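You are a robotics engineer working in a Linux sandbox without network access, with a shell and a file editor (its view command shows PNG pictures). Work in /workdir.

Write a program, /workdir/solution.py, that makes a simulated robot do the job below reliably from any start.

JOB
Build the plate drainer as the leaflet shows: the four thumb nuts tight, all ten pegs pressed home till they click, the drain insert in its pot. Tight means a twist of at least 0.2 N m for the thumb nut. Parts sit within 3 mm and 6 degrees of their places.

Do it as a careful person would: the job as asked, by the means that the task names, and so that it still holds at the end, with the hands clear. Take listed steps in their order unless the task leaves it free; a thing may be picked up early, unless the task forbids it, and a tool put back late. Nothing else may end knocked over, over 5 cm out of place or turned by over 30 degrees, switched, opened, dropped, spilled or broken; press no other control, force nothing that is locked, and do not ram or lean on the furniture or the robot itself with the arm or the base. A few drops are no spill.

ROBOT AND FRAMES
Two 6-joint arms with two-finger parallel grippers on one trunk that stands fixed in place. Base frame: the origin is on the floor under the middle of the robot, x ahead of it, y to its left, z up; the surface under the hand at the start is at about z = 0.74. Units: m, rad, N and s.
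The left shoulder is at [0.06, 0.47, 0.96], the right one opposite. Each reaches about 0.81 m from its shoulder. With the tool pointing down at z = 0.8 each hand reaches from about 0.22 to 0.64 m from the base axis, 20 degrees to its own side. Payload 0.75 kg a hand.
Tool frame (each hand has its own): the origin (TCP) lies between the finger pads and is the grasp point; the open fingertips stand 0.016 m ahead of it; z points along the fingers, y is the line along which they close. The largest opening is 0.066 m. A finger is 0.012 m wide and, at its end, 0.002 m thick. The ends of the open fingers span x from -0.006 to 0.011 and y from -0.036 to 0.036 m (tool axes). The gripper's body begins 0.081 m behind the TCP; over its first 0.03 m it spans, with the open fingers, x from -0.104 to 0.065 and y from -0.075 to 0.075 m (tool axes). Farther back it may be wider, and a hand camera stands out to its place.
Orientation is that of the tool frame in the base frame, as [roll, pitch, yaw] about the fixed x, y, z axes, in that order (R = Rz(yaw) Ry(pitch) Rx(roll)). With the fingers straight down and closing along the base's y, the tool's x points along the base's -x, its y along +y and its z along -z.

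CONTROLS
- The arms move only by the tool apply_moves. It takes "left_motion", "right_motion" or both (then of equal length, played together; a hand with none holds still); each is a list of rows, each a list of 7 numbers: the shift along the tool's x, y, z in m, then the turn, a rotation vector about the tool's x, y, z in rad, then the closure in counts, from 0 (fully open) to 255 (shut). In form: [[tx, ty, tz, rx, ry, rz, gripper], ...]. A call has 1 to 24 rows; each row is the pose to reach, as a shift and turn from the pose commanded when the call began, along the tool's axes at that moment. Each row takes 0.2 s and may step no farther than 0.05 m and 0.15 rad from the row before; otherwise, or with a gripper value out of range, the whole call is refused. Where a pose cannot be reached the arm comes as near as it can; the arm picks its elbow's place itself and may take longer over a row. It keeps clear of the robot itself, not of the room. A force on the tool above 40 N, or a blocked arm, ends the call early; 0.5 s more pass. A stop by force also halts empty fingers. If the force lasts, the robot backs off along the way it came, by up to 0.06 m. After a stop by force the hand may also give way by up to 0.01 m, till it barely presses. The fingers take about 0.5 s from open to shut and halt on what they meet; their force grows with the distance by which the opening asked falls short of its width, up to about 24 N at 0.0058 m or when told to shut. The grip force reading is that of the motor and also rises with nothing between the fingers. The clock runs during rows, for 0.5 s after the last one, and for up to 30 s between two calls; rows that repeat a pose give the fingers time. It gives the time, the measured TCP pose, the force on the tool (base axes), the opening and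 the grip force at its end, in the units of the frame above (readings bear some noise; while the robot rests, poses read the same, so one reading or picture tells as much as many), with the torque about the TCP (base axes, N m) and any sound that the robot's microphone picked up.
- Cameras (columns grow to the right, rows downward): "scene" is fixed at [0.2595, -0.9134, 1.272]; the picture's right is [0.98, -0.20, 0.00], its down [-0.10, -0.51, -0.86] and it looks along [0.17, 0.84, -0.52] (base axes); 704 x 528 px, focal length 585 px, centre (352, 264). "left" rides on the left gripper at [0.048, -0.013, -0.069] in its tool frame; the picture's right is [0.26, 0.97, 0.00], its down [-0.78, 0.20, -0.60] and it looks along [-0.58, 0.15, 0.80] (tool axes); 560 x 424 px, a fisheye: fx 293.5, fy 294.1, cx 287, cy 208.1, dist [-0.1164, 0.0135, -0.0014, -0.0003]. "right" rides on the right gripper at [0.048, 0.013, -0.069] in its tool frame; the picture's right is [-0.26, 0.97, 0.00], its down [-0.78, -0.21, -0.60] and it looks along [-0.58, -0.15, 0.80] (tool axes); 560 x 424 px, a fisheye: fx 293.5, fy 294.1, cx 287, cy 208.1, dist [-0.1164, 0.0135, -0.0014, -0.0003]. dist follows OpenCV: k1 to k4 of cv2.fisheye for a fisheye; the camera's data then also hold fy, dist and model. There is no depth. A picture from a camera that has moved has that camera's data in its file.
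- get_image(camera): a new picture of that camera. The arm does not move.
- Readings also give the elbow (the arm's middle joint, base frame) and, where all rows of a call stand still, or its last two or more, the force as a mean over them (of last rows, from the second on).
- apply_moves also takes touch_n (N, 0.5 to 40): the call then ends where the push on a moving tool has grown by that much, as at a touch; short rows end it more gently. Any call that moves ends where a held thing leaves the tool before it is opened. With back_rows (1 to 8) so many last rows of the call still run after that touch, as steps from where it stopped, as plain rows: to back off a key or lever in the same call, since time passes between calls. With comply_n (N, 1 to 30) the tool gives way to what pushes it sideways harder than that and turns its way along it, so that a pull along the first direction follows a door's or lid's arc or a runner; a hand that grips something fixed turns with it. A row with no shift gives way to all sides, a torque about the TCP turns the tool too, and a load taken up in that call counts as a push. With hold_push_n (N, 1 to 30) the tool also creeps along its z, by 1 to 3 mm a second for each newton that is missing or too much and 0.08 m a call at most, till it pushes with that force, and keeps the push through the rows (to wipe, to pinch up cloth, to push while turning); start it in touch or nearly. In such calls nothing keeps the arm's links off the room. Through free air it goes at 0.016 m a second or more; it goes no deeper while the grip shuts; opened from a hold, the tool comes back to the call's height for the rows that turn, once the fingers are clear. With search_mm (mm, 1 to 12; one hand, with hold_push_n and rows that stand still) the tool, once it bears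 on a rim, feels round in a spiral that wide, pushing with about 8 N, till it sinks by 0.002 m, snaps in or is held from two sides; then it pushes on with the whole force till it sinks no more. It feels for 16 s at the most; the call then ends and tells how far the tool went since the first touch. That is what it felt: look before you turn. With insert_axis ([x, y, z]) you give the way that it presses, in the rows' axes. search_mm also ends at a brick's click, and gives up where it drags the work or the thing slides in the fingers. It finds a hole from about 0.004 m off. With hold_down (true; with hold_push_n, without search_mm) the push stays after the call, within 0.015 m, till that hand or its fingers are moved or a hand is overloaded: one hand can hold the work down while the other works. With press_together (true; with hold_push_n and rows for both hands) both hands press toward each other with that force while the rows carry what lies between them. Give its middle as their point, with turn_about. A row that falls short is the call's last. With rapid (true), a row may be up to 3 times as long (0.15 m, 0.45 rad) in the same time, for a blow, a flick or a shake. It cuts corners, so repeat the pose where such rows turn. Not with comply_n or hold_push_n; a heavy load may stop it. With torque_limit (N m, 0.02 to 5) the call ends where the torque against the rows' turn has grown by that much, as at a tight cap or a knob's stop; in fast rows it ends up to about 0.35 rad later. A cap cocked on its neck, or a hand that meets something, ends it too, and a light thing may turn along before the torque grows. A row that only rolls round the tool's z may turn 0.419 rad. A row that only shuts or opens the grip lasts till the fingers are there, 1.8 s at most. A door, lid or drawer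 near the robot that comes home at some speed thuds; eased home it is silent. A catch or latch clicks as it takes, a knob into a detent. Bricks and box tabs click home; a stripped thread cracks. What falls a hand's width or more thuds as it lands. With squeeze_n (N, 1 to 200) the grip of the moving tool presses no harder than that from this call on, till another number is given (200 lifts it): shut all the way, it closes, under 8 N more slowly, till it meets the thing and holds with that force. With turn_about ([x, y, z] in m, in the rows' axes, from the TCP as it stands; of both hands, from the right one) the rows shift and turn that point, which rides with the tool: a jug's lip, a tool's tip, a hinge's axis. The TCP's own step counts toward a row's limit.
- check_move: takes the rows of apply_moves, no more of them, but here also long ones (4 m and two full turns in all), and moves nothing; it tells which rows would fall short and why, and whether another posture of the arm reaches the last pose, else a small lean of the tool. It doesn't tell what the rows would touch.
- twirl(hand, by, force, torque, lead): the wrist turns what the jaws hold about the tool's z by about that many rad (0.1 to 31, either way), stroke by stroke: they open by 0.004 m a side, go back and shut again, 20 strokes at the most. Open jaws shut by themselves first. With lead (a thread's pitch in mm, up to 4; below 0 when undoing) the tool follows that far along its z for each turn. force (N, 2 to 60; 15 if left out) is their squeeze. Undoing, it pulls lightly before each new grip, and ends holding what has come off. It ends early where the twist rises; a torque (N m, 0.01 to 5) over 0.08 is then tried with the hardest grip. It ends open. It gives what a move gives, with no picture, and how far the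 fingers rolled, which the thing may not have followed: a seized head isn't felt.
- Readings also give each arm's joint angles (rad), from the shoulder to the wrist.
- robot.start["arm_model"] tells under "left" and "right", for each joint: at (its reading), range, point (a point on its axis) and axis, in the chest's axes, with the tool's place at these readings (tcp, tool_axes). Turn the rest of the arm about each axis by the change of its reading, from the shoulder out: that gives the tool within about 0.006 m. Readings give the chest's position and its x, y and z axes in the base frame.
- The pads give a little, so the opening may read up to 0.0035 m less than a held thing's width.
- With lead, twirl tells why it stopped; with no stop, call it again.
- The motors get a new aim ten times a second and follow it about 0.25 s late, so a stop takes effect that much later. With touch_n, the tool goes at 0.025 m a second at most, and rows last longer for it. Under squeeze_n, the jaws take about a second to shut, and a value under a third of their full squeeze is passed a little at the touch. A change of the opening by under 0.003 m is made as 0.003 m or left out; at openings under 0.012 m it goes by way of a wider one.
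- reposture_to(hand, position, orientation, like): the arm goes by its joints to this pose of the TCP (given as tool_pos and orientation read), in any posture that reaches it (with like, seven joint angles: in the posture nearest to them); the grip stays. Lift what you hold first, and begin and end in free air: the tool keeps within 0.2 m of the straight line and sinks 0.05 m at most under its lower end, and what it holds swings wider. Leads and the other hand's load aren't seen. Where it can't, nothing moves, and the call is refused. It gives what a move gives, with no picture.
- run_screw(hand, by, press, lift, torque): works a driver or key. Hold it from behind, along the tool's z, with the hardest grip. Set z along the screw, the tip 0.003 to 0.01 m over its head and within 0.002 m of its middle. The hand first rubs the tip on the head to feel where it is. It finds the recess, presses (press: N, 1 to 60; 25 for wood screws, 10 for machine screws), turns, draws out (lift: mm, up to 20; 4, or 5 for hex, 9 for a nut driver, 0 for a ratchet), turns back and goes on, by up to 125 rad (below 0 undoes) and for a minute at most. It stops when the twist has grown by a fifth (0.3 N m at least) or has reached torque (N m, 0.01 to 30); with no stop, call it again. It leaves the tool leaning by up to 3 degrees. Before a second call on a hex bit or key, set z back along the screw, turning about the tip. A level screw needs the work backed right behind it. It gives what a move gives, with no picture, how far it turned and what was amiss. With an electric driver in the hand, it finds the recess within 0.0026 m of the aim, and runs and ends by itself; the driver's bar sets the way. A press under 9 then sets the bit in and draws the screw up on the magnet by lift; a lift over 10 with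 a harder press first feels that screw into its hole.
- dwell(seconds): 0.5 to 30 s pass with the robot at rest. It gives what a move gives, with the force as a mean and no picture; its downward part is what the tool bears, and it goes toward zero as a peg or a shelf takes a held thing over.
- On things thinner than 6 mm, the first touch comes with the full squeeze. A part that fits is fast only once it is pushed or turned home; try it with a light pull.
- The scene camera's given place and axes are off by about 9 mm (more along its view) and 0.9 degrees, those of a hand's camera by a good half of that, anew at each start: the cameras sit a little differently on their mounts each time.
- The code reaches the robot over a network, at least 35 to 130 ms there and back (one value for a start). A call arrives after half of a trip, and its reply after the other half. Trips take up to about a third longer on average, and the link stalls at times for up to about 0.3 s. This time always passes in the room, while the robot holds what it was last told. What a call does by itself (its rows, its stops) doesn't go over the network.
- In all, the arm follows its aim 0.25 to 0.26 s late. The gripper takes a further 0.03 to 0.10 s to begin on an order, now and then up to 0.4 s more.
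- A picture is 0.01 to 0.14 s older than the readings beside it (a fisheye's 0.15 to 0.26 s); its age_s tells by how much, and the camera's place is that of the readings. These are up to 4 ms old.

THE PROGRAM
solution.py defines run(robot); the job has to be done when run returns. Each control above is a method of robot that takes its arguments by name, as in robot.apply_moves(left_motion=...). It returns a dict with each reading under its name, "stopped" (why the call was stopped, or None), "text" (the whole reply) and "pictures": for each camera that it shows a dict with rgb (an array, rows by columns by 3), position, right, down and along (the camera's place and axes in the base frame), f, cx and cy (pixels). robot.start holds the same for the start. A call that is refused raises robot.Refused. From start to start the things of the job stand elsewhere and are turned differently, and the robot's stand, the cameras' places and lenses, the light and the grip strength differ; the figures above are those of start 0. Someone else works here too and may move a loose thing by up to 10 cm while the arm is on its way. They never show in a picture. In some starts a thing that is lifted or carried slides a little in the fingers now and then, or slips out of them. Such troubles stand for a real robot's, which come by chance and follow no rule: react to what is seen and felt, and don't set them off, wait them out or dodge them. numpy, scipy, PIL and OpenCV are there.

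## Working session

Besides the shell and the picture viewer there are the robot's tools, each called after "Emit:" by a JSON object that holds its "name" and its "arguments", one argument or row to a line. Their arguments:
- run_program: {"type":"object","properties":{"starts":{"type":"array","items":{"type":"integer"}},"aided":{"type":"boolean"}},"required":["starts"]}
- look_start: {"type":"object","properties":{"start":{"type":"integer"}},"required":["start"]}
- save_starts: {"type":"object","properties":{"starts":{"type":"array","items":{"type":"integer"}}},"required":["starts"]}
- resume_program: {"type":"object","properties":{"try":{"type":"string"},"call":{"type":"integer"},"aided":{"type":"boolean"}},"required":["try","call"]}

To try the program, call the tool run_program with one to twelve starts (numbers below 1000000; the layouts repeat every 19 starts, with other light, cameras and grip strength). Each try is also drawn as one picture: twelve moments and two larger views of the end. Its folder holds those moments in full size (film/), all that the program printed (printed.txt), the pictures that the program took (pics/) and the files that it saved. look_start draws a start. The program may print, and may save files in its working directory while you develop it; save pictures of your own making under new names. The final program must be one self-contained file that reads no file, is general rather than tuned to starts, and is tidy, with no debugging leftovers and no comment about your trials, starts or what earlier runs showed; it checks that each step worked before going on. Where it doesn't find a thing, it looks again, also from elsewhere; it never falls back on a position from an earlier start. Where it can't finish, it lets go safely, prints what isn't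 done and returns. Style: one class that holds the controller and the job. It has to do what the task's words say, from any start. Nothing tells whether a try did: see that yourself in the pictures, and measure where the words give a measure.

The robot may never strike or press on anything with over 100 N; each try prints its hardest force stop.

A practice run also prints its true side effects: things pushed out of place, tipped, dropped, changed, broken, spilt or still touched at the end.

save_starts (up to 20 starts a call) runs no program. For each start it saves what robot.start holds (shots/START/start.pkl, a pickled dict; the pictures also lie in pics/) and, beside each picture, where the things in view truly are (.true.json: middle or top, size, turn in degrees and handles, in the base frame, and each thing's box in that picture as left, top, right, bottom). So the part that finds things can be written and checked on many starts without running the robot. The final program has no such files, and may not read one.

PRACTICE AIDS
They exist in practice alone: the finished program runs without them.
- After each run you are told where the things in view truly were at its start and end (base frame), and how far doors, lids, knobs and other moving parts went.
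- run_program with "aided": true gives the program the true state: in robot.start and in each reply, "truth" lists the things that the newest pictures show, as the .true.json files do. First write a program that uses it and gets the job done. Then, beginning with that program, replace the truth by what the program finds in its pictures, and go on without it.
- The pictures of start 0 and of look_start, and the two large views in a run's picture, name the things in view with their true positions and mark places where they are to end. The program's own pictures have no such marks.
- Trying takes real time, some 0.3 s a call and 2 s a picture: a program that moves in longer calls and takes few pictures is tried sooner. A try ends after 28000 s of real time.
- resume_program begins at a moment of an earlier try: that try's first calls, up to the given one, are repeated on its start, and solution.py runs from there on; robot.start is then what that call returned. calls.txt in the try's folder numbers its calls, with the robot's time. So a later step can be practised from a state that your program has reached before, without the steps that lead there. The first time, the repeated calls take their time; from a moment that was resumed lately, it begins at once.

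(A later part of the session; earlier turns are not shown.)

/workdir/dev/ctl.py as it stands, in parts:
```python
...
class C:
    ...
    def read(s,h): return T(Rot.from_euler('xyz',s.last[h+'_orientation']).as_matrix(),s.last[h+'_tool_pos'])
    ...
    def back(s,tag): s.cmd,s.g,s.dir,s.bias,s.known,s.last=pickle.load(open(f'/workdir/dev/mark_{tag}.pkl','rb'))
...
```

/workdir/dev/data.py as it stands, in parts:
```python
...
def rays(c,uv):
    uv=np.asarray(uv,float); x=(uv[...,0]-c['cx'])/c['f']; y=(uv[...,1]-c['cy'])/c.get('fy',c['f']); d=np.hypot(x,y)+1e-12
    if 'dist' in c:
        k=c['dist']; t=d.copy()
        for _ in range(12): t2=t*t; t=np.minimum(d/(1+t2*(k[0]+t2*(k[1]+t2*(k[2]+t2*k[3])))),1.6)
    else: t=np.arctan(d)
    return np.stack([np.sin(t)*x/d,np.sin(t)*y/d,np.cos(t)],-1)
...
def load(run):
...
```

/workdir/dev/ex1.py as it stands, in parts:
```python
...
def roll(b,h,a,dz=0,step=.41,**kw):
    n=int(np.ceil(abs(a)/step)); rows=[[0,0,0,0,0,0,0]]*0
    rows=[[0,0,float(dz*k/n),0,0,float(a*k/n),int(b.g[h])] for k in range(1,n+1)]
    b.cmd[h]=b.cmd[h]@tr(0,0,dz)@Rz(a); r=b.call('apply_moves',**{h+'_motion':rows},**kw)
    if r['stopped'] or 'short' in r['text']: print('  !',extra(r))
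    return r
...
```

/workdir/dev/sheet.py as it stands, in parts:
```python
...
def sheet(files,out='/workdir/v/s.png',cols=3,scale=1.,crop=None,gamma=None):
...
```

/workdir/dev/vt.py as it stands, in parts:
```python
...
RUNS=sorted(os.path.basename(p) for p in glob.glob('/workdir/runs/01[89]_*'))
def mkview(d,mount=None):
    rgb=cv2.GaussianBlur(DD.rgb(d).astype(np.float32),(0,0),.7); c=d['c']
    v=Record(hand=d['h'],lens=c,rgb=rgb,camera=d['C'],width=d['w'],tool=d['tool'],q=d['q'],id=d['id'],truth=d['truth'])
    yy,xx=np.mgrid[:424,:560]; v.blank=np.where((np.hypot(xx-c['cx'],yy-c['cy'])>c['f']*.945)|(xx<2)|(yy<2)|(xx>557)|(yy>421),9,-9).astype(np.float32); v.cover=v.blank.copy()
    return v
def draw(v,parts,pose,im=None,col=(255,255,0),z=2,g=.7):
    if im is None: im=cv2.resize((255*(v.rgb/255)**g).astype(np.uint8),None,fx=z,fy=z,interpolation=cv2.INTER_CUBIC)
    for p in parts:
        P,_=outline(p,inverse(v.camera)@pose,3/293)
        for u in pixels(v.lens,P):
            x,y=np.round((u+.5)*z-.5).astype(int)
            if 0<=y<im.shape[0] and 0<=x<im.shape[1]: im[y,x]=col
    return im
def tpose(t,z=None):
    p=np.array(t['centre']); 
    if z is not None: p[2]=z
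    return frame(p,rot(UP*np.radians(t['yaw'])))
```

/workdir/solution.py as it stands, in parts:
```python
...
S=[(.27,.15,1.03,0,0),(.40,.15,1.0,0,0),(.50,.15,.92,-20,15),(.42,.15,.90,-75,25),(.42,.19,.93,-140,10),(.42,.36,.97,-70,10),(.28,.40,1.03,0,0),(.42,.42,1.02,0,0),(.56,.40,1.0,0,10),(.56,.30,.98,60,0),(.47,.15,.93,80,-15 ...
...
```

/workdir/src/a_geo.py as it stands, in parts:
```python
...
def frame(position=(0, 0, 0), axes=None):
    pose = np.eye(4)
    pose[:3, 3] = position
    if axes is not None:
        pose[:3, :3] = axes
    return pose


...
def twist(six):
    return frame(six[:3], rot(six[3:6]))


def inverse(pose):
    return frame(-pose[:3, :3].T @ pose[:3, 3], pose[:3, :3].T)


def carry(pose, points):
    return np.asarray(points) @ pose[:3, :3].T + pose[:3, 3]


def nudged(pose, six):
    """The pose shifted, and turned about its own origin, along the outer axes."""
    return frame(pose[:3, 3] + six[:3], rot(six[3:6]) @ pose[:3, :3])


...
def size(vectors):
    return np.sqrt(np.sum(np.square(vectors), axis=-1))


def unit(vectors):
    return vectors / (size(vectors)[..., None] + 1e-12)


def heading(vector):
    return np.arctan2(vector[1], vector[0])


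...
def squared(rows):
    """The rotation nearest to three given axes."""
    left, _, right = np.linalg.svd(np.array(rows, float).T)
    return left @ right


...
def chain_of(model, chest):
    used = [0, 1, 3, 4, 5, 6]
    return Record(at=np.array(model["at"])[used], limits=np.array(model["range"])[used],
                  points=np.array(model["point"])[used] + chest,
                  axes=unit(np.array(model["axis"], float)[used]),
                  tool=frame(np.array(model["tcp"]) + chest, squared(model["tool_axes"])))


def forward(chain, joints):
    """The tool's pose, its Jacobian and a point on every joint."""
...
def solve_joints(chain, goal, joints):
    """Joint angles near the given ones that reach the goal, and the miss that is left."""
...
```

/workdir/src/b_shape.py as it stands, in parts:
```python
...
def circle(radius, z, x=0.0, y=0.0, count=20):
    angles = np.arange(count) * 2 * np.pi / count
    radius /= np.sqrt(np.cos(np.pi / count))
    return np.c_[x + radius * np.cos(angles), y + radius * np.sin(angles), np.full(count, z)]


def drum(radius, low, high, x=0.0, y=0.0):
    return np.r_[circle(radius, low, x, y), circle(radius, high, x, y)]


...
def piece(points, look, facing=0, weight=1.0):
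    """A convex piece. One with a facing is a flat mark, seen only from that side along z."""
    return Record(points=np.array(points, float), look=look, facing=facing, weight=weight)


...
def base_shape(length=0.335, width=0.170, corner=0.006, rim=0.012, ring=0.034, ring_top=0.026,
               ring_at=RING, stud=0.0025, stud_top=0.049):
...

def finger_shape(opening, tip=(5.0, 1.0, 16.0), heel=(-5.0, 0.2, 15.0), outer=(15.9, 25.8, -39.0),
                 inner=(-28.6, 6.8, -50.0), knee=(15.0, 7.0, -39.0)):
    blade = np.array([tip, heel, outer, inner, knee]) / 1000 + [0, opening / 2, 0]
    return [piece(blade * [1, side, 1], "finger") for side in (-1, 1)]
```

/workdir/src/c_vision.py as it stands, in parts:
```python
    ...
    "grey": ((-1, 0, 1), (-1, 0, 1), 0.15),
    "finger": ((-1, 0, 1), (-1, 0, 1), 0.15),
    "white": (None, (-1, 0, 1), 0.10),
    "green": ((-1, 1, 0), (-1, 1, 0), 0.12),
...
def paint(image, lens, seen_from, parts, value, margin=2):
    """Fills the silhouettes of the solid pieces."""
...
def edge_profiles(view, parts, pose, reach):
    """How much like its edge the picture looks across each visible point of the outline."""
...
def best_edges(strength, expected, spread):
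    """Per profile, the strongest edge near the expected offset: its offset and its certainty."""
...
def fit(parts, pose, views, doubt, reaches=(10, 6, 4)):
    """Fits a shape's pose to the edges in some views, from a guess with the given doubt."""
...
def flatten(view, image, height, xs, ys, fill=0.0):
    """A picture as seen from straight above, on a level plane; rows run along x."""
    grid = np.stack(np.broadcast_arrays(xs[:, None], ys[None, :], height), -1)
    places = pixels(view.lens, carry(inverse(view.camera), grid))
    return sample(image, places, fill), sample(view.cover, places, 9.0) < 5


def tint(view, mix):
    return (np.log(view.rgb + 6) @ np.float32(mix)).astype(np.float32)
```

View /workdir/v/s.png

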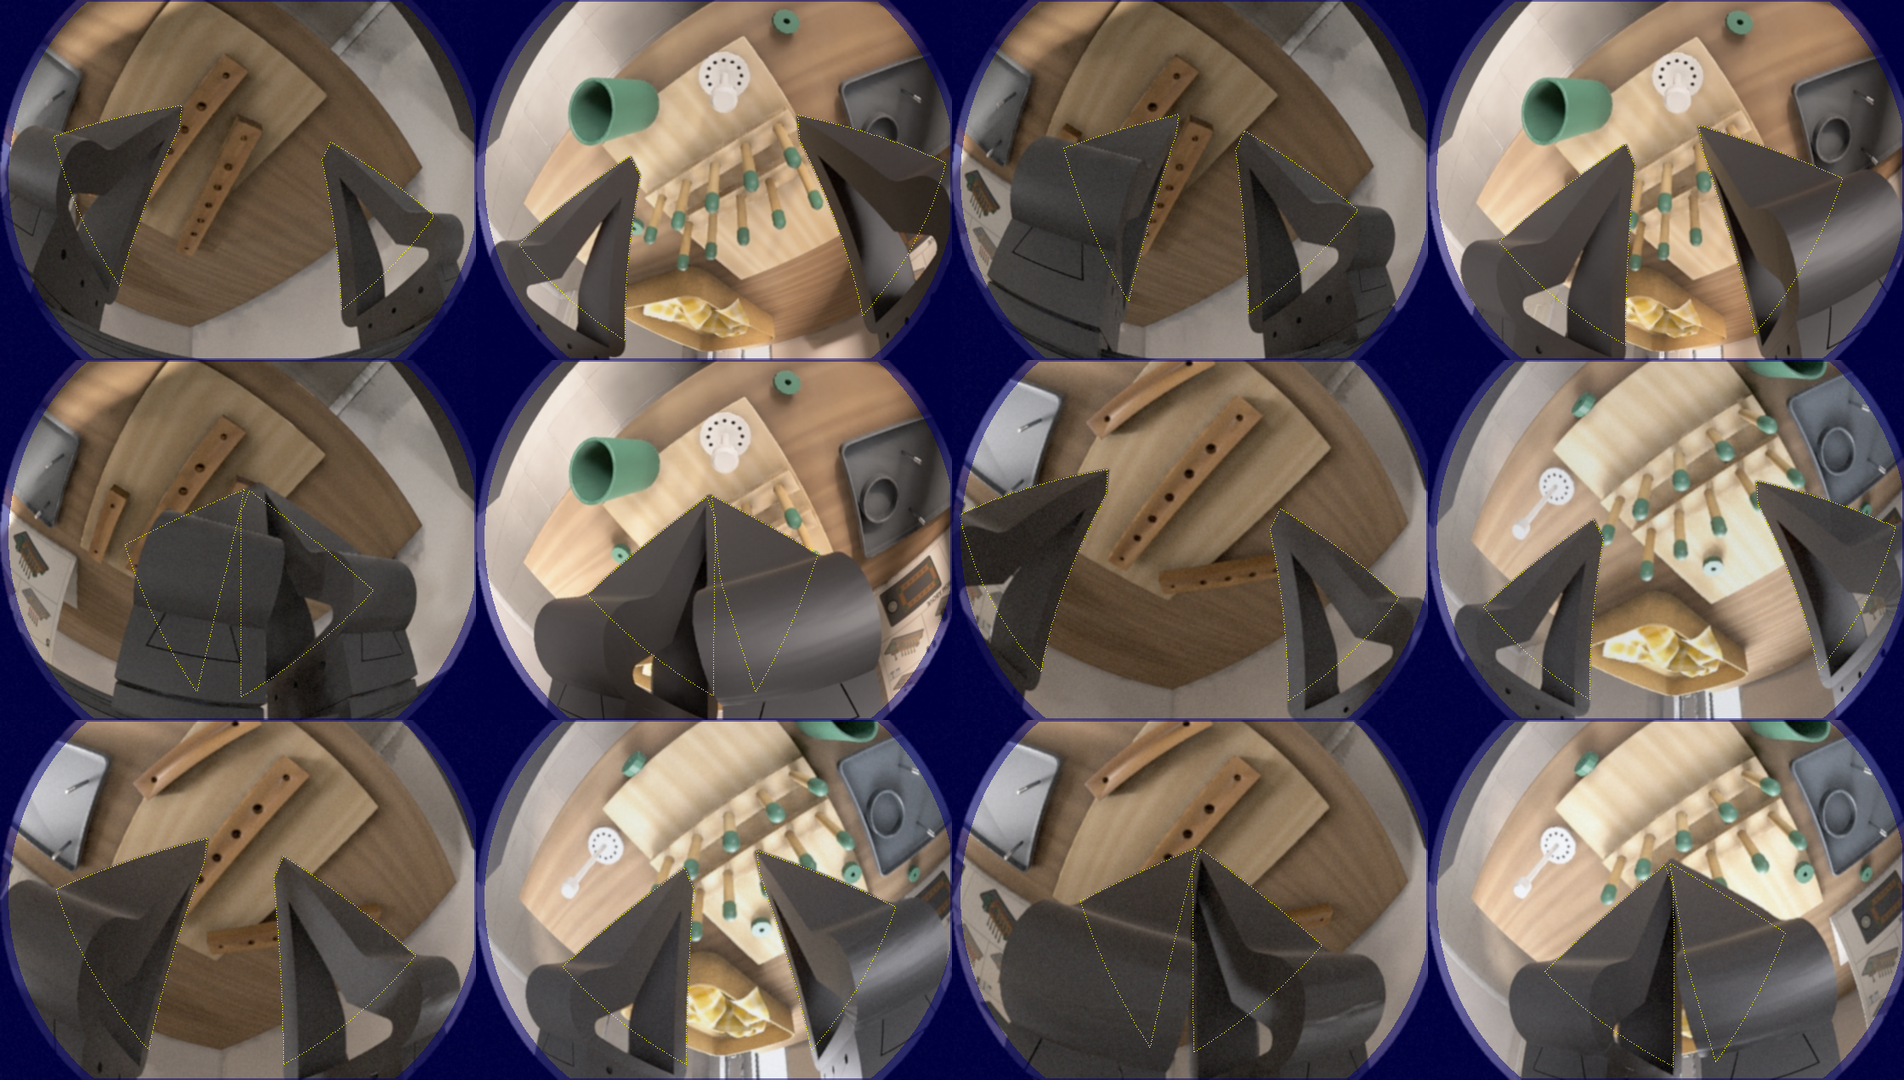

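```bash
cd /workdir; cat >> dev/vt.py <<'E'
def hullnormals(part,M):
    U=unit(carry(M,part.points)); mid=unit(U.mean(0)); a=unit(np.array([mid[2],0,-mid[0]])); g=U@np.c_[a,np.cross(mid,a)]/np.maximum(U@mid,.05)[:,None]
    i=cv2.convexHull(g.astype(np.float32),returnPoints=False)[:,0]; n=unit(np.cross(U[i],U[np.roll(i,-1)])); return -n*np.sign(n@mid)[:,None]
def edges(v,parts,pose,reach=4,spread=2.):
    out=[]
    for s,sl,w,idx,pl in edge_profiles(v,parts,pose,reach):
        o,c=best_edges(s,np.zeros(len(s)),spread); k=np.floor(o+reach).astype(int); f=(o+reach-k)[:,None]; r=np.arange(len(o))
        uv=pl[r,k]*(1-f)+pl[r,k+1]*f; m=c>.5
        if m.any(): out.append((idx[0],DD.rays(v.lens,uv[m]),c[m]*w[m]))
    return out
def refine(make,x,sx,groups,doubt,its=4,reach=4,tau=1.):
    """groups: list of Record(pose, views, guess); make(x,view)->parts"""
    x=np.array(x,float); x0=x.copy(); sx=np.array(sx,float)*np.ones(len(x)); n=len(x)
    for it in range(its):
        H=np.diag(1/sx**2); g=-(x-x0)/sx**2; back=[]; allr=[]
        for G in groups:
            J=[];R=[];W=[]
            for v in G.views:
                P=make(x,v); E=edges(v,P,G.pose,reach,reach*.5); Ci=inverse(v.camera)
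                if not E: continue
                f=lambda P,pose:np.concatenate([(d@hullnormals(P[i],Ci@pose).T).max(1)*293 for i,d,_ in E])
                r=f(P,G.pose); cols=[]
                for k in range(n): y=x.copy(); y[k]+=sx[k]*.02; cols.append((f(make(y,v),G.pose)-r)/(sx[k]*.02))
                for k in range(6): e=np.zeros(6); e[k]=1e-4; cols.append((f(P,nudged(G.pose,e))-r)/1e-4)
                J.append(np.array(cols).T); R.append(r); W.append(np.concatenate([c for _,_,c in E])/(1+(r/tau)**2)**2*.3)
            if not J: continue
            J=np.concatenate(J);R=np.concatenate(R);W=np.concatenate(W); allr.append(R)
            A=J.T*W@J; b=-J.T@(W*R); pr=np.diag(1/np.square(doubt)); A[n:,n:]+=pr; b[n:]-=pr@gap(G.guess,G.pose)
            K=np.linalg.inv(A[n:,n:]); H+=A[:n,:n]-A[:n,n:]@K@A[n:,:n]; g+=b[:n]-A[:n,n:]@K@b[n:]; back.append((G,K,A[n:,:n],b[n:]))
        dx=np.linalg.solve(H,g); x+=dx
        for G,K,B,b in back: G.pose=nudged(G.pose,K@(b-B@dx))
        r=np.concatenate(allr); print(it,'n',len(r),'med %.3f'%np.median(np.abs(r)),'in1 %.2f'%np.mean(np.abs(r)<1),x)
    print(' sd',np.sqrt(np.diag(np.linalg.inv(H))))
    return x
E
cat > /tmp/t.py <<'E'
from vt import *
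def make(x,v):
    P=finger_shape(v.width,x[0:3],x[3:6],[x[6],x[7],-39],[x[8],x[9],-50],(14,7,-39))
    k=np.r_[circle(x[12],x[13],x[10],x[11]),circle(x[12],x[14],x[10],x[11])][:,[0,2,1]]/1000+[0,v.width/2,0]
    return P+[piece(k*[1,s,1],'finger') for s in(-1,1)]
G=[]
for run in RUNS:
    st,D=DD.load(run)
    for h in ('left','right'):
        V=[mkview(d) for d in D[-6:-2] if d['h']==h]; m=inverse(V[0].tool)@V[0].camera
        for v in V: v.camera=m
        r=fit(finger_shape(.066),np.eye(4),V[:1],[.005]*3+[.01]*3,(30,16,8,4)); G.append(Record(pose=r.pose,guess=np.eye(4),views=V))
x=[5,1,16,-5,.2,15,15.9,25.8,-28.6,6.8,11,-50,10,7,28]
x=refine(make,x,[1e-3]*10+[5]*5,G,[.005]*3+[.01]*3,its=5,reach=14,tau=5)
x=refine(make,x,[2]*10+[5]*5,G,[.005]*3+[.01]*3,its=6)
A=np.array([gap(np.eye(4),g.pose) for g in G])*1e3; print(A.mean(0),A.std(0))
sheet([draw(v,make(x,v),g.pose,z=1) for g in G[:4] for v in g.views],cols=4,scale=.85)
E
./py /tmp/t.py
```

```text
0 n 13230 med 0.417 in1 0.70 [  5.     1.    16.    -5.     0.2   15.    15.9   25.8  -28.6    6.8   12.63 -50.12   9.6    6.1   28.52]
1 n 13596 med 0.418 in1 0.71 [  5.     1.    16.    -5.     0.2   15.    15.9   25.8  -28.6    6.8   13.84 -50.6    9.58   5.29  27.68]
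2 n 13932 med 0.447 in1 0.70 [  5.     1.    16.    -5.     0.2   15.    15.9   25.8  -28.6    6.8   14.26 -50.85   9.68   4.8   27.16]
3 n 14202 med 0.459 in1 0.70 [  5.     1.    16.    -5.     0.2   15.    15.9   25.8  -28.6    6.8   14.5  -50.92   9.69   4.36  26.88]
4 n 14375 med 0.476 in1 0.69 [  5.     1.    16.    -5.     0.2   15.    15.9   25.8  -28.6    6.8   14.62 -50.93   9.68   3.99  26.75]
 sd [0.   0.   0.   0.   0.   0.   0.   0.   0.   0.   0.08 0.07 0.04 0.04 0.09]
0 n 12449 med 0.380 in1 0.81 [  5.76   0.85  16.01  -3.97   0.09  14.77  16.54  25.6  -27.58   6.58  15.21 -50.95   9.65   3.88  26.55]
1 n 12405 med 0.283 in1 0.84 [  5.83   0.77  16.04  -3.83   0.06  14.68  16.61  25.53 -27.38   6.51  15.16 -50.96   9.72   3.86  26.48]
2 n 12376 med 0.257 in1 0.85 [  5.89   0.71  16.06  -3.75   0.05  14.66  16.64  25.5  -27.29   6.48  15.1  -50.97   9.77   3.84  26.45]
3 n 12355 med 0.248 in1 0.86 [  5.98   0.68  16.04  -3.68   0.05  14.65  16.69  25.51 -27.21   6.46  15.04 -50.99   9.86   3.84  26.46]
4 n 12330 med 0.241 in1 0.86 [  5.97   0.66  16.03  -3.71   0.05  14.63  16.66  25.51 -27.21   6.46  14.91 -50.99   9.92   3.84  26.47]
5 n 12297 med 0.236 in1 0.87 [  6.02   0.65  16.03  -3.66   0.05  14.64  16.71  25.52 -27.16   6.45  14.9  -50.98   9.96   3.85  26.5 ]
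 sd [0.57 0.08 0.3  0.57 0.04 0.25 0.57 0.16 0.58 0.05 0.58 0.15 0.08 0.06 0.13]
[ 1.09 -0.35  0.85  2.05 -0.03 -3.18] [4.09 2.84 4.78 4.92 5.05 5.24]
```

View /workdir/v/s.png

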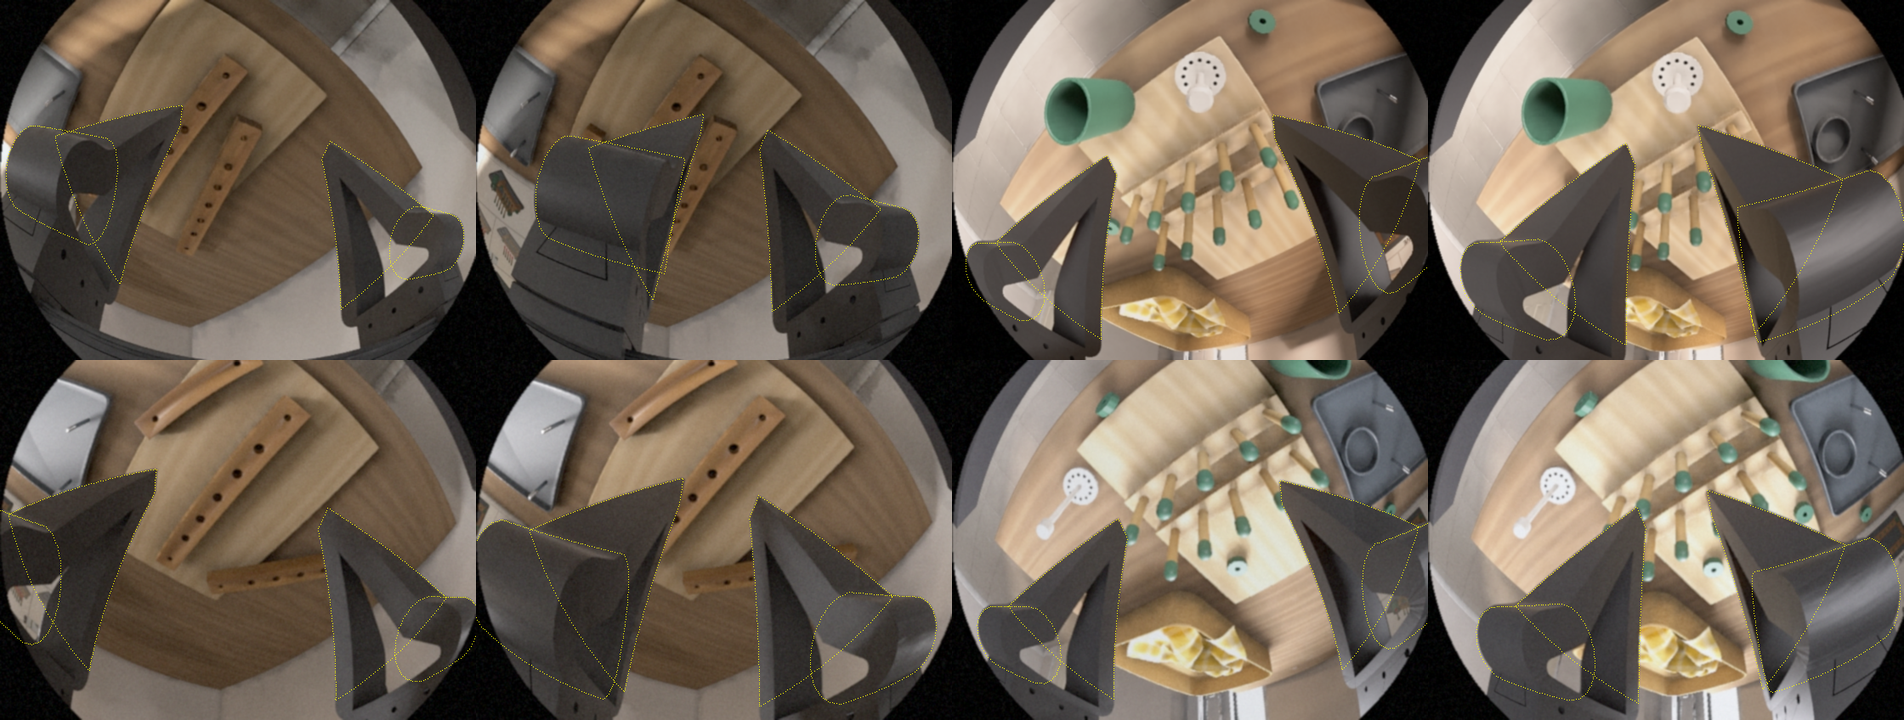

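```bash
cd /workdir; python3 - <<'E'
s=open('src/b_shape.py').read()
i=s.index('def finger_shape')
s=s[:i]+'''def finger_shape(opening):
    """Both fingers in the tool's frame: blade, knuckle and root."""
    blade = np.array([[6.0, 0.65, 16.0], [-3.7, 0.05, 14.6], [16.7, 25.5, -39.0],
                      [-27.2, 6.45, -50.0], [14.0, 7.0, -39.0]])
    knuckle = drum(10.0, 5.5, 26.5, 14.9, -51.0)[:, [0, 2, 1]]
    root = np.array([[x, y, z] for y in (5.5, 27.0)
                     for x, z in ((22.0, -52.0), (-27.0, -46.0), (-38.0, -68.0), (18.0, -68.0))])
    return [piece((points / 1000 + [0, opening / 2, 0]) * [1, side, 1], look)
            for side in (-1, 1) for points, look in ((blade, "grey"), (knuckle, "grey"), (root, None))]

'''
open('src/b_shape.py','w').write(s)
s=open('src/c_vision.py').read()
s=s.replace('    "finger": ((-1, 0, 1), (-1, 0, 1), 0.15),\n','')
s+='''
def box_kernel(length, width, yaw, cell, span):
    reach = np.arange(-span, span + 1) * cell
    along = reach[:, None] * np.cos(yaw) + reach * np.sin(yaw)
    across = reach * np.cos(yaw) - reach[:, None] * np.sin(yaw)
    kernel = (np.clip((length / 2 - np.abs(along)) / cell + 0.5, 0, 1)
              * np.clip((width / 2 - np.abs(across)) / cell + 0.5, 0, 1))
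    return kernel.astype(np.float32)


def under(image, kernel):
    return cv2.filter2D(image.astype(np.float32), -1, kernel, borderType=cv2.BORDER_CONSTANT)


def spot_base(view, around, span, swing):
    """The likeliest level pose of the grey base on the wooden top, near a guess."""
    cell = 0.004
    steps = np.arange(-0.2 - span, 0.2 + span, cell)
    xs, ys = around[0, 3] + steps, around[1, 3] + steps
    warmth, shown = flatten(view, tint(view, (1, 0, -1)), TABLE + 0.008, xs, ys)
    if shown.sum() < 500:
        return None
    grey = np.clip(np.percentile(warmth[shown], 75) - warmth - 0.15, 0, 0.3) * shown
    near = (np.abs(steps) < span)[:, None] & (np.abs(steps) < span)
    best, place = 0.08, None
    for yaw in heading(around[:, 0]) + np.arange(-swing, swing + 0.01, 0.04):
        inner, edge, outer = (box_kernel(0.335 + more, 0.170 + more, yaw, cell, 52)
                              for more in (-0.05, 0, 0.035))
        means = [under(grey, band) / (under(shown, band) + 0.15 * band.sum())
                 for band in (edge - 0.8 * inner, outer - edge)]
        score = (means[0] - means[1]) * near
        i, j = np.unravel_index(score.argmax(), score.shape)
        if score[i, j] > best:
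            best, place = score[i, j], frame((xs[i], ys[j], TABLE), rot(UP * yaw))
    return place

'''
open('src/c_vision.py','w').write(s)
E
cat > /tmp/t.py <<'E'
from vt import *
OUT={}; BASE=base_shape()
for run in RUNS:
    st,D=DD.load(run); tb=tpose([t for d in D for t in d['truth'] if t['name']=='drainer base'][0],TABLE); t0=time.time()
    for h in ('left','right'):
        V=[mkview(d) for d in D[:-2] if d['h']==h]; nom=np.mean([inverse(v.tool)@v.camera for v in V],0); nom[:3,:3]=squared(nom[:3,:3].T)
        r=fit(finger_shape(.066),np.eye(4),[Record(**{**vars(v),'camera':nom}) for v in V[:3]],[.005]*3+[.006]*3,(30,16,8,4)); mount=inverse(r.pose)@nom; fr=r
        line=''; R=[]
        for i,v in enumerate(V):
            v.read=v.camera@inverse(nom); v.camera=v.read@mount; paint(v.cover,v.lens,inverse(mount),finger_shape(v.width),9,3)
            if i not in (0,1,2,3,4,5,10,11): continue
            g=spot_base(v,frame((.52,0,TABLE),rot(UP*-np.pi/2)),.14,.4)
            if g is None: line+=' [%d none]'%i; continue
            r=fit(BASE,g,[v],[.015]*3+[.05]*3,(20,12,6,4)); e=gap(tb,r.pose); line+=' [%d %.2f n%d e%d]'%(i,r.score,r.count,size(e[:3])*1e3)
            R.append((i,v.read,v.q,inverse(v.camera)@r.pose,r.score,r.count,r.info,v.camera))
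        print(run[9:],h[0],'%.2f'%fr.score,line); OUT[run,h]=(nom,fr.pose,fr.info,R,st['arm_model'][h],tb)
pickle.dump(OUT,open('/tmp/b1.pkl','wb')); print(time.time()-t0)
E
./py /tmp/t.py
```

```text
19 l 0.17  [0 0.80 n83 e10] [1 0.81 n180 e6] [2 0.77 n208 e2] [3 0.78 n238 e9] [4 0.77 n157 e12] [5 0.80 n169 e12] [10 0.79 n126 e5] [11 0.80 n172 e3]
19 r 0.25  [0 0.82 n134 e33] [1 0.82 n219 e23] [2 0.79 n266 e12] [3 0.76 n332 e5] [4 0.77 n247 e13] [5 0.79 n205 e20] [10 0.78 n197 e12] [11 0.78 n272 e4]
20 l 0.27  [0 0.85 n124 e18] [1 0.81 n222 e10] [2 0.80 n181 e6] [3 0.74 n304 e5] [4 0.74 n195 e6] [5 0.79 n182 e4] [10 0.82 n137 e7] [11 0.79 n245 e5]
20 r 0.26  [0 0.75 n182 e3] [1 0.79 n251 e5] [2 0.79 n202 e8] [3 0.82 n323 e6] [4 0.80 n264 e8] [5 0.77 n164 e16] [10 0.81 n217 e7] [11 0.80 n307 e10]
21 l 0.25  [0 0.70 n86 e34] [1 0.85 n189 e21] [2 0.79 n239 e9] [3 0.76 n255 e13] [4 0.77 n201 e16] [5 0.85 n168 e31] [10 0.84 n131 e13] [11 0.79 n186 e14]
21 r 0.11  [0 0.78 n131 e6] [1 0.81 n220 e7] [2 0.81 n256 e8] [3 0.75 n322 e6] [4 0.78 n206 e5] [5 0.79 n211 e6] [10 0.81 n189 e8] [11 0.80 n258 e7]
22 l 0.24  [0 0.90 n121 e6] [1 0.89 n205 e3] [2 0.82 n224 e4] [3 0.84 n273 e4] [4 0.83 n185 e4] [5 0.84 n205 e4] [10 0.92 n159 e4] [11 0.85 n249 e4]
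22 r 0.24  [0 0.84 n113 e5] [1 0.84 n191 e4] [2 0.80 n231 e3] [3 0.78 n261 e5] [4 0.78 n192 e4] [5 0.79 n156 e7] [10 0.81 n132 e3] [11 0.80 n219 e3]
23 l 0.27  [0 0.86 n95 e16] [1 0.86 n173 e4] [2 0.84 n214 e8] [3 0.74 n273 e11] [4 0.76 n218 e8] [5 0.82 n178 e27] [10 0.86 n119 e7] [11 0.84 n177 e10]
23 r 0.25  [0 0.80 n119 e1] [1 0.82 n201 e3] [2 0.83 n260 e2] [3 0.79 n279 e7] [4 0.83 n255 e6] [5 0.80 n187 e8] [10 0.82 n187 e3] [11 0.82 n244 e3]
24 l 0.25  [0 0.82 n72 e25] [1 0.85 n152 e17] [2 0.76 n198 e10] [3 0.80 n224 e12] [4 0.78 n151 e13] [5 0.84 n163 e6] [10 0.79 n116 e8] [11 0.82 n147 e6]
24 r 0.16  [0 0.78 n139 e16] [1 0.80 n230 e14] [2 0.76 n265 e15] [3 0.74 n326 e6] [4 0.78 n192 e9] [5 0.74 n220 e9] [10 0.80 n194 e14] [11 0.80 n264 e10]
25 l 0.23  [0 0.84 n97 e7] [1 0.83 n192 e6] [2 0.79 n211 e9] [3 0.75 n275 e11] [4 0.78 n206 e12] [5 0.81 n173 e27] [10 0.83 n141 e11] [11 0.83 n187 e11]
25 r 0.24  [0 0.81 n129 e5] [1 0.82 n213 e4] [2 0.79 n249 e4] [3 0.78 n302 e4] [4 0.79 n233 e6] [5 0.77 n197 e9] [10 0.82 n182 e5] [11 0.82 n263 e5]
26 l 0.26  [0 0.78 n78 e18] [1 0.82 n156 e16] [2 0.79 n188 e19] [3 0.69 n242 e18] [4 0.76 n177 e15] [5 0.81 n168 e29] [10 0.80 n128 e12] [11 0.80 n147 e12]
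26 r 0.19  [0 0.82 n134 e24] [1 0.83 n219 e17] [2 0.79 n286 e11] [3 0.76 n332 e9] [4 0.79 n221 e13] [5 0.82 n204 e26] [10 0.84 n192 e14] [11 0.83 n276 e16]
27 l 0.25  [0 0.69 n70 e42] [1 0.84 n170 e16] [2 0.77 n221 e11] [3 0.77 n230 e9] [4 0.74 n185 e7] [5 0.82 n165 e7] [10 0.80 n123 e8] [11 0.80 n149 e4]
27 r 0.07  [0 0.80 n124 e22] [1 0.74 n215 e24] [2 0.72 n259 e20] [3 0.77 n327 e14] [4 0.38 n257 e45] [5 0.79 n210 e25] [10 0.51 n185 e19] [11 0.76 n247 e20]
28 l 0.27  [0 0.87 n92 e19] [1 0.85 n186 e13] [2 0.82 n203 e6] [3 0.73 n285 e4] [4 0.79 n240 e5] [5 0.82 n180 e7] [10 0.89 n128 e7] [11 0.84 n205 e3]
28 r 0.26  [0 0.81 n134 e24] [1 0.81 n205 e17] [2 0.76 n263 e7] [3 0.76 n279 e2] [4 0.83 n238 e5] [5 0.76 n186 e14] [10 0.78 n213 e9] [11 0.82 n249 e4]
29 l 0.25  [0 0.85 n98 e35] [1 0.81 n202 e26] [2 0.77 n196 e13] [3 0.75 n285 e17] [4 0.81 n173 e30] [5 0.80 n181 e35] [10 0.85 n134 e19] [11 0.83 n208 e11]
29 r 0.25  [0 0.79 n129 e19] [1 0.81 n206 e12] [2 0.82 n240 e13] [3 0.77 n295 e10] [4 0.78 n237 e11] [5 0.57 n184 e36] [10 0.81 n189 e11] [11 0.81 n250 e10]
30 l 0.26  [0 0.84 n76 e22] [1 0.85 n170 e17] [2 0.84 n242 e10] [3 0.78 n257 e15] [4 0.82 n200 e16] [5 0.86 n174 e11] [10 0.84 n136 e12] [11 0.85 n153 e8]
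30 r 0.23  [0 0.80 n113 e25] [1 0.81 n180 e14] [2 0.78 n266 e10] [3 0.78 n261 e7] [4 0.77 n246 e9] [5 0.81 n182 e23] [10 0.78 n173 e9] [11 0.83 n197 e5]
31 l 0.27  [0 0.87 n101 e17] [1 0.88 n196 e11] [2 0.85 n286 e8] [3 0.79 n301 e5] [4 0.82 n198 e6] [5 0.84 n187 e15] [10 0.93 n125 e7] [11 0.86 n215 e4]
31 r 0.21  [0 0.71 n108 e12] [1 0.85 n175 e9] [2 0.81 n225 e8] [3 0.79 n231 e15] [4 0.76 n227 e14] [5 0.74 n171 e17] [10 0.77 n167 e9] [11 0.83 n201 e7]
33 l 0.32  [0 0.83 n137 e32] [1 0.89 n136 e19] [2 0.85 n242 e9] [3 0.78 n290 e6] [4 0.85 n160 e8] [5 0.52 n195 e44] [10 0.90 n117 e11] [11 0.88 n162 e9]
33 r 0.28  [0 0.80 n75 e7] [1 0.87 n131 e6] [2 0.80 n207 e4] [3 0.60 n181 e38] [4 0.79 n187 e10] [5 0.53 n153 e58] [10 0.82 n114 e4] [11 0.86 n119 e1]
34 l 0.26  [0 0.85 n89 e15] [1 0.83 n187 e11] [2 0.77 n221 e12] [3 0.75 n245 e11] [4 0.74 n182 e10] [5 0.84 n169 e24] [10 0.80 n124 e11] [11 0.83 n146 e12]
34 r 0.25  [0 0.82 n133 e19] [1 0.83 n217 e3] [2 0.79 n255 e9] [3 0.79 n324 e11] [4 0.58 n288 e11] [5 0.80 n206 e34] [10 0.83 n208 e8] [11 0.79 n241 e8]
35 l 0.18  [0 0.47 n107 e32] [1 0.81 n185 e11] [2 0.74 n176 e7] [3 0.74 n260 e13] [4 0.69 n174 e8] [5 0.50 n157 e43] [10 0.78 n124 e12] [11 0.82 n162 e12]
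35 r 0.23  [0 0.79 n152 e34] [1 0.78 n238 e16] [2 0.79 n297 e6] [3 0.71 n335 e18] [4 0.78 n245 e22] [5 0.69 n204 e17] [10 0.78 n196 e5] [11 0.75 n280 e6]
36 l 0.26  [0 0.87 n103 e16] [1 0.87 n200 e11] [2 0.45 n211 e36] [3 0.82 n293 e13] [4 0.47 n229 e43] [5 0.82 n197 e37] [10 0.92 n129 e14] [11 0.86 n211 e12]
36 r 0.23  [0 0.81 n77 e17] [1 0.83 n153 e15] [2 0.78 n179 e12] [3 0.47 n222 e53] [4 0.76 n179 e17] [5 0.53 n160 e51] [10 0.80 n140 e13] [11 0.78 n195 e10]
37 l 0.26  [0 0.59 n83 e71] [1 0.83 n169 e28] [2 0.75 n233 e14] [3 0.72 n251 e2] [4 0.77 n240 e16] [5 0.41 n186 e76] [10 0.79 n135 e14] [11 0.79 n159 e4]
37 r 0.19  [0 0.84 n131 e2] [1 0.83 n214 e5] [2 0.78 n273 e5] [3 0.74 n323 e7] [4 0.73 n213 e8] [5 0.80 n205 e12] [10 0.81 n181 e6] [11 0.80 n253 e5]
3.841470956802368
```

```bash
cd /workdir; cat > /tmp/t2.py <<'E'
from vt import *
OUT=pickle.load(open('/tmp/b1.pkl','rb'))
SH={'left':np.array([.06,.47,.96]),'right':np.array([.06,-.47,.96])}
def whiten(info,extra): return np.linalg.cholesky(np.linalg.inv(np.linalg.inv(info)+extra)).T
ALL=[];CAL={}
for run in RUNS:
  for h in SH:
    nom,fp,finfo,R,am,tb=OUT[run,h]; ch=chain_of(am,np.array([0,0,.96])); S=frame(SH[h]); obs=[]
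    for i,read,q,Z,score,count,info,cam in R:
        if score<.68: continue
        q,_=solve_joints(ch,read,q); B=cam@Z; r=B[:3,3]-cam[:3,3]; L=np.eye(6); L[:3,3:]=-np.cross(np.eye(3),r)*-1
        L[:3,3:]=np.cross(np.eye(3),r).T
        obs.append((q,Z,cam,whiten(info,L@np.diag([.0004**2]*3+[.0015**2]*3)@L.T),i))
    sig=np.r_[[.012,.012,.015,.04,.04,.04],[.006]*3,[.008]*3,[.004]*3,[.004]*3]
    def camera(x,q): return S@twist(x[12:18])@inverse(S)@forward(ch,q+x[:6])[0]@inverse(twist(x[6:12]))@nom
    def res(x): return np.r_[np.concatenate([W@gap(cam@Z,cam@inverse(camera(x,q))@tb) for q,Z,cam,W,i in obs]),x/sig]
    s=least_squares(res,np.zeros(18),x_scale=.01,loss='soft_l1'); x=s.x; sd=np.sqrt(np.diag(np.linalg.inv(s.jac.T@s.jac)))
    d=gap(twist(x[6:12]),fp)*1e3; ALL.append(np.r_[x*1e3,d]); CAL[run,h]=x
    print(run[9:],h[0],len(obs),'rms %.2f'%np.sqrt(np.mean(s.fun[:-18]**2)),'dq',(x[:6]*1e3).round(),'mount',(x[6:9]*1e3).round(1),'pl',(x[12:]*1e3).round(),'fing-BA',d.round(1))
print('sd',sd*1e3); A=np.array(ALL)
for k in (0,1): print(np.median(A[k::2],0)); print(A[k::2].std(0))
E
./py /tmp/t2.py
```

```text
19 l 8 rms 0.65 dq [  5.  -1.  -1. -20.   3.  32.] mount [-0.3  5.   7.9] pl [-4.  1. -3. -2.  1. -1.] fing-BA [ 4.6 -2.3 -2.8  0.9 -9.2  1.7]
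19 r 8 rms 0.78 dq [-11.   6.  -8.  52.  23. -42.] mount [-0.3 -2.4 -4.5] pl [ 2. -5. -2. -0. -1. -1.] fing-BA [ 2.4  0.3  1.7 -1.8 -4.5 -5.9]
20 l 8 rms 0.80 dq [  6.  -3.   4.   0. -41. -24.] mount [ 1.5 -2.  -4.8] pl [-5.  4. -2.  7. -2. -1.] fing-BA [ 3.6 -0.7  0.5 -4.8 -9.9 -2.7]
20 r 8 rms 0.82 dq [ -6.  -1.   1.  16. -21.  35.] mount [-3.8  0.3 -2.9] pl [-7.  0. -2. -1. -1. -1.] fing-BA [ 2.6 -0.1  1.9  1.8 -2.3 -3.6]
21 l 8 rms 0.88 dq [-26.  -3.  -5.  71.  -8. -19.] mount [  0.3  -1.  -13.2] pl [-6.  2. -3. -3.  2.  1.] fing-BA [ 1.6  2.   6.9  3.3 -6.7  7.2]
21 r 8 rms 0.76 dq [  2.   3. -11.  -5.  -3.  10.] mount [ 4.9 -8.3 -3.6] pl [-4. -1. -4. -1.  0.  0.] fing-BA [0.3 4.4 4.9 6.2 1.7 0.6]
22 l 8 rms 0.78 dq [-2. -1. -7.  2.  2.  9.] mount [-1.  -3.4  4.5] pl [-3. -1. -6.  0. -1.  0.] fing-BA [ 2.8  0.4  0.3 -4.5 -2.3  0.5]
22 r 8 rms 0.68 dq [  2.  -1.   0.  -2. -10.   2.] mount [-5.7 -2.  -4.8] pl [-2. -3. -2.  0.  2.  0.] fing-BA [ 2.6  1.   2.1  0.2  1.6 -1.3]
23 l 8 rms 0.71 dq [ 15.  -3.  -1. -46. -10. -38.] mount [ 0.2 -3.3  2. ] pl [-2. -0. -4.  3.  0. -1.] fing-BA [ 3.5 -0.8  1.6  1.  -4.9  0.2]
23 r 8 rms 0.54 dq [ -1.   0.   6.   4. -11.  19.] mount [-5.8  0.9  4.2] pl [-1. -1. -1. -2. -2. -0.] fing-BA [  5.4   2.6  -3.3   6.2 -13.8  -9.5]
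24 l 8 rms 0.76 dq [ 1. -1. -5. 23. 38. 12.] mount [ 3.1  5.5 -6.9] pl [ 8.  7. -4. -1.  1. -0.] fing-BA [ 3.3 -0.2  1.8  1.1 -0.3 -9. ]
24 r 8 rms 0.79 dq [ -3.   6. -17. -21. -17.  29.] mount [ 5.3 -7.8 -6.2] pl [-11.   5.  -3.  -1.   2.  -0.] fing-BA [  1.6   5.8   3.8  -5.9 -12.8  16. ]
25 l 8 rms 0.88 dq [ 17.   1.  -1. -50.  -3. -15.] mount [-4.1  2.4  1.8] pl [ 1. -0. -3.  1. -0. -1.] fing-BA [ 3.4 -0.9  1.8 -0.2 -4.5 -0.6]
25 r 8 rms 0.64 dq [ -3.   2.  -0.   1. -21.  24.] mount [0.6 0.2 2.9] pl [-5.  0. -2. -0. -0. -0.] fing-BA [  3.    0.2   1.3   1.2  -8.8 -10.2]
26 l 8 rms 0.93 dq [  6.   3.  -3.  -9.  34. -30.] mount [2.1 2.5 5.5] pl [ 7.  4. -4. -1. -0. -1.] fing-BA [ 5.1 -2.2 -4.5 -0.9 -8.6  5.8]
26 r 8 rms 0.74 dq [-23.   2.  -7.  50. -33.  19.] mount [-0.6  1.7 -7.9] pl [-13.   2.  -3.  -4.  -2.  -1.] fing-BA [ 2.5 -0.2  2.5  1.8  1.9 -9.4]
27 l 8 rms 0.95 dq [-16.  -4.   6.  34.  24. -14.] mount [-0.7 -0.4  0.2] pl [ 1.  1. -3. -1. -1.  1.] fing-BA [ 3.1 -0.5  1.5 -2.8 -3.1 -2.9]
27 r 6 rms 0.93 dq [ 19.   3.  -0. -42.  16.   9.] mount [ 6.2  4.8 -2.7] pl [ 5. -3. -0. -4. -2.  1.] fing-BA [-5.6 -5.9  7.5  3.7  2.6  1.7]
28 l 8 rms 0.58 dq [ -6.  -7.   0.  31.  19. -13.] mount [-5.9 -4.1  5.1] pl [ 2.  3. -4. -2.  1.  1.] fing-BA [ 2.8  0.2  2.7 -1.3 -5.1 -4.6]
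28 r 8 rms 0.55 dq [-14.  -2.  -4.  52.  17. -10.] mount [-4.1 -1.3 -2.4] pl [ 1. -4. -4. -1. -1. -1.] fing-BA [ 3.1  0.6  1.9  3.4 -1.  -3.8]
29 l 8 rms 0.54 dq [  9.  -1.   4. -34.  -3. 103.] mount [ 2.   0.  -0.4] pl [-1. -1. -2.  7. -3. -1.] fing-BA [ 3.1 -0.5  1.8  1.1 -5.6 -2.6]
29 r 7 rms 0.70 dq [  8.   3.  -2. -22.  -8. -59.] mount [ 4.8  0.4 -3.9] pl [-2. -1. -3. -1. -0.  1.] fing-BA [ 2.7  0.4  1.7  4.5 -0.8 -4. ]
30 l 8 rms 0.86 dq [-0.  0.  3. -0. 22. 27.] mount [-2.9  4.   0.4] pl [ 3. -1. -3.  3. -5.  0.] fing-BA [ 3.2 -0.1  1.2 -1.8 -3.4 -2. ]
30 r 8 rms 0.57 dq [  5.  -0.   8. -15. -20. -54.] mount [-5.4 -5.   4.8] pl [-2. -2. -0. -3. -2.  1.] fing-BA [ 3.5  1.7  1.5  3.6 -2.5 -8.2]
31 l 8 rms 0.73 dq [ -0.   1.  -4.  -3.  -2. -44.] mount [-7.9 -0.2  5. ] pl [-4. -1. -2.  3. -2.  0.] fing-BA [ 3.5 -0.6  2.4 -0.5 -6.   1.2]
31 r 8 rms 1.45 dq [ 15.  -1.  11. -41. -15.  20.] mount [-10.    1.6   3. ] pl [ 0. -4. -1.  2.  3.  1.] fing-BA [  7.4   3.5  -2.5  14.6 -20.  -10.3]
33 l 7 rms 0.82 dq [-19.  -2.  -2.  66. -14. -11.] mount [ 4.4  0.1 -3.7] pl [-5.  3. -2.  4. -2.  1.] fing-BA [ 3.5 -1.2  0.9 -4.4 -4.3 -3.5]
33 r 6 rms 0.52 dq [  5.   3.  -1. -28.  -5.  20.] mount [ 4.9 -4.  -7. ] pl [-3.  2. -0. -2.  0.  1.] fing-BA [ 3.   0.7  0.2  0.8 -4.5 -4.9]
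34 l 8 rms 0.55 dq [  9.  -1.  -2. -22.  -1. -38.] mount [-2.5 -4.   1.6] pl [-0.  1. -2.  0.  2. -1.] fing-BA [ 3.8 -0.1  1.  -1.  -3.4  5.1]
34 r 7 rms 0.79 dq [ 12.   6.  -8. -59.  -4. -55.] mount [-2.8 -3.  -0.3] pl [-5.  3. -2. -1.  0.  1.] fing-BA [ 2.2  0.8  2.3 -1.  -0.4 -3.3]
35 l 6 rms 1.40 dq [ 35.   1.   4. -89. -26.  -1.] mount [ 0.6  3.3 -2.4] pl [-1. -1. -0. -0.  0. -1.] fing-BA [ 3.3 -1.5  0.7 -4.8 -6.4 -2.3]
35 r 8 rms 0.99 dq [-5. -8. -2. 36. 38. 74.] mount [-9.8  0.4  1.6] pl [ 6. -6. -7.  0. -3. -1.] fing-BA [ 5.4  3.3 -3.  -1.9  1.8 10.3]
36 l 6 rms 0.95 dq [ 21.   9. -18. -82.   8. -24.] mount [-0.   1.   0.3] pl [-6. -3. -3.  5. -1. -1.] fing-BA [ 2.3 -0.2  2.4 -1.2 -0.2 -3.9]
36 r 6 rms 0.73 dq [  8.   2.   4. -23.   9.  33.] mount [-0.9 -3.2  4.9] pl [ 4. -2. -1. -1. -1.  1.] fing-BA [ 3.1  1.   2.5  0.5 -5.6 -4.6]
37 l 6 rms 0.98 dq [-29.  -9.   0.  72.  26. -47.] mount [-4.3 -6.7 -4.6] pl [-2.  2. -5. -1. -0.  1.] fing-BA [ 1.9  0.2  3.5 -1.6  1.5  4. ]
37 r 8 rms 0.93 dq [  8.  -5.  -6. -18.   9.   9.] mount [ 3.2  0.3 -6.2] pl [ 0. -2. -8. -1. -1.  1.] fing-BA [  2.5   0.9   1.3   5.   -1.  -11.7]
sd [4.94 6.73 7.17 2.11 5.81 8.36 0.49 0.42 1.9  1.62 2.   7.87 1.55 1.61 3.7  2.86 3.42 3.99]
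[  2.96  -0.97  -1.1   -1.44   0.44 -14.38  -0.19  -0.11   0.35   3.01   6.84  -0.54  -1.51   0.87  -3.13   0.34  -0.2   -0.31   3.3   -0.5    1.56  -1.1   -4.66  -1.32]
[15.9   3.61  5.28 46.29 20.03 34.68  3.12  3.35  5.04  3.57  4.95  0.81  3.99  2.43  1.31  2.91  1.84  0.88  0.82  0.95  2.29  2.26  2.99  4.01]
[  1.79   1.66  -1.49 -10.04  -6.1   14.87  -0.75  -0.56  -2.78  -1.84   0.35  -0.55  -2.08  -1.23  -1.92  -1.09  -0.75   0.2    2.68   0.87   1.77   1.79  -1.68  -4.31]
[10.24  3.6   6.7  32.49 17.82 34.94  5.06  3.27  4.16  4.22  6.65  0.89  4.89  2.83  2.1   1.52  1.51  0.75  2.52  2.36  2.55  4.24  6.14  7.  ]
```

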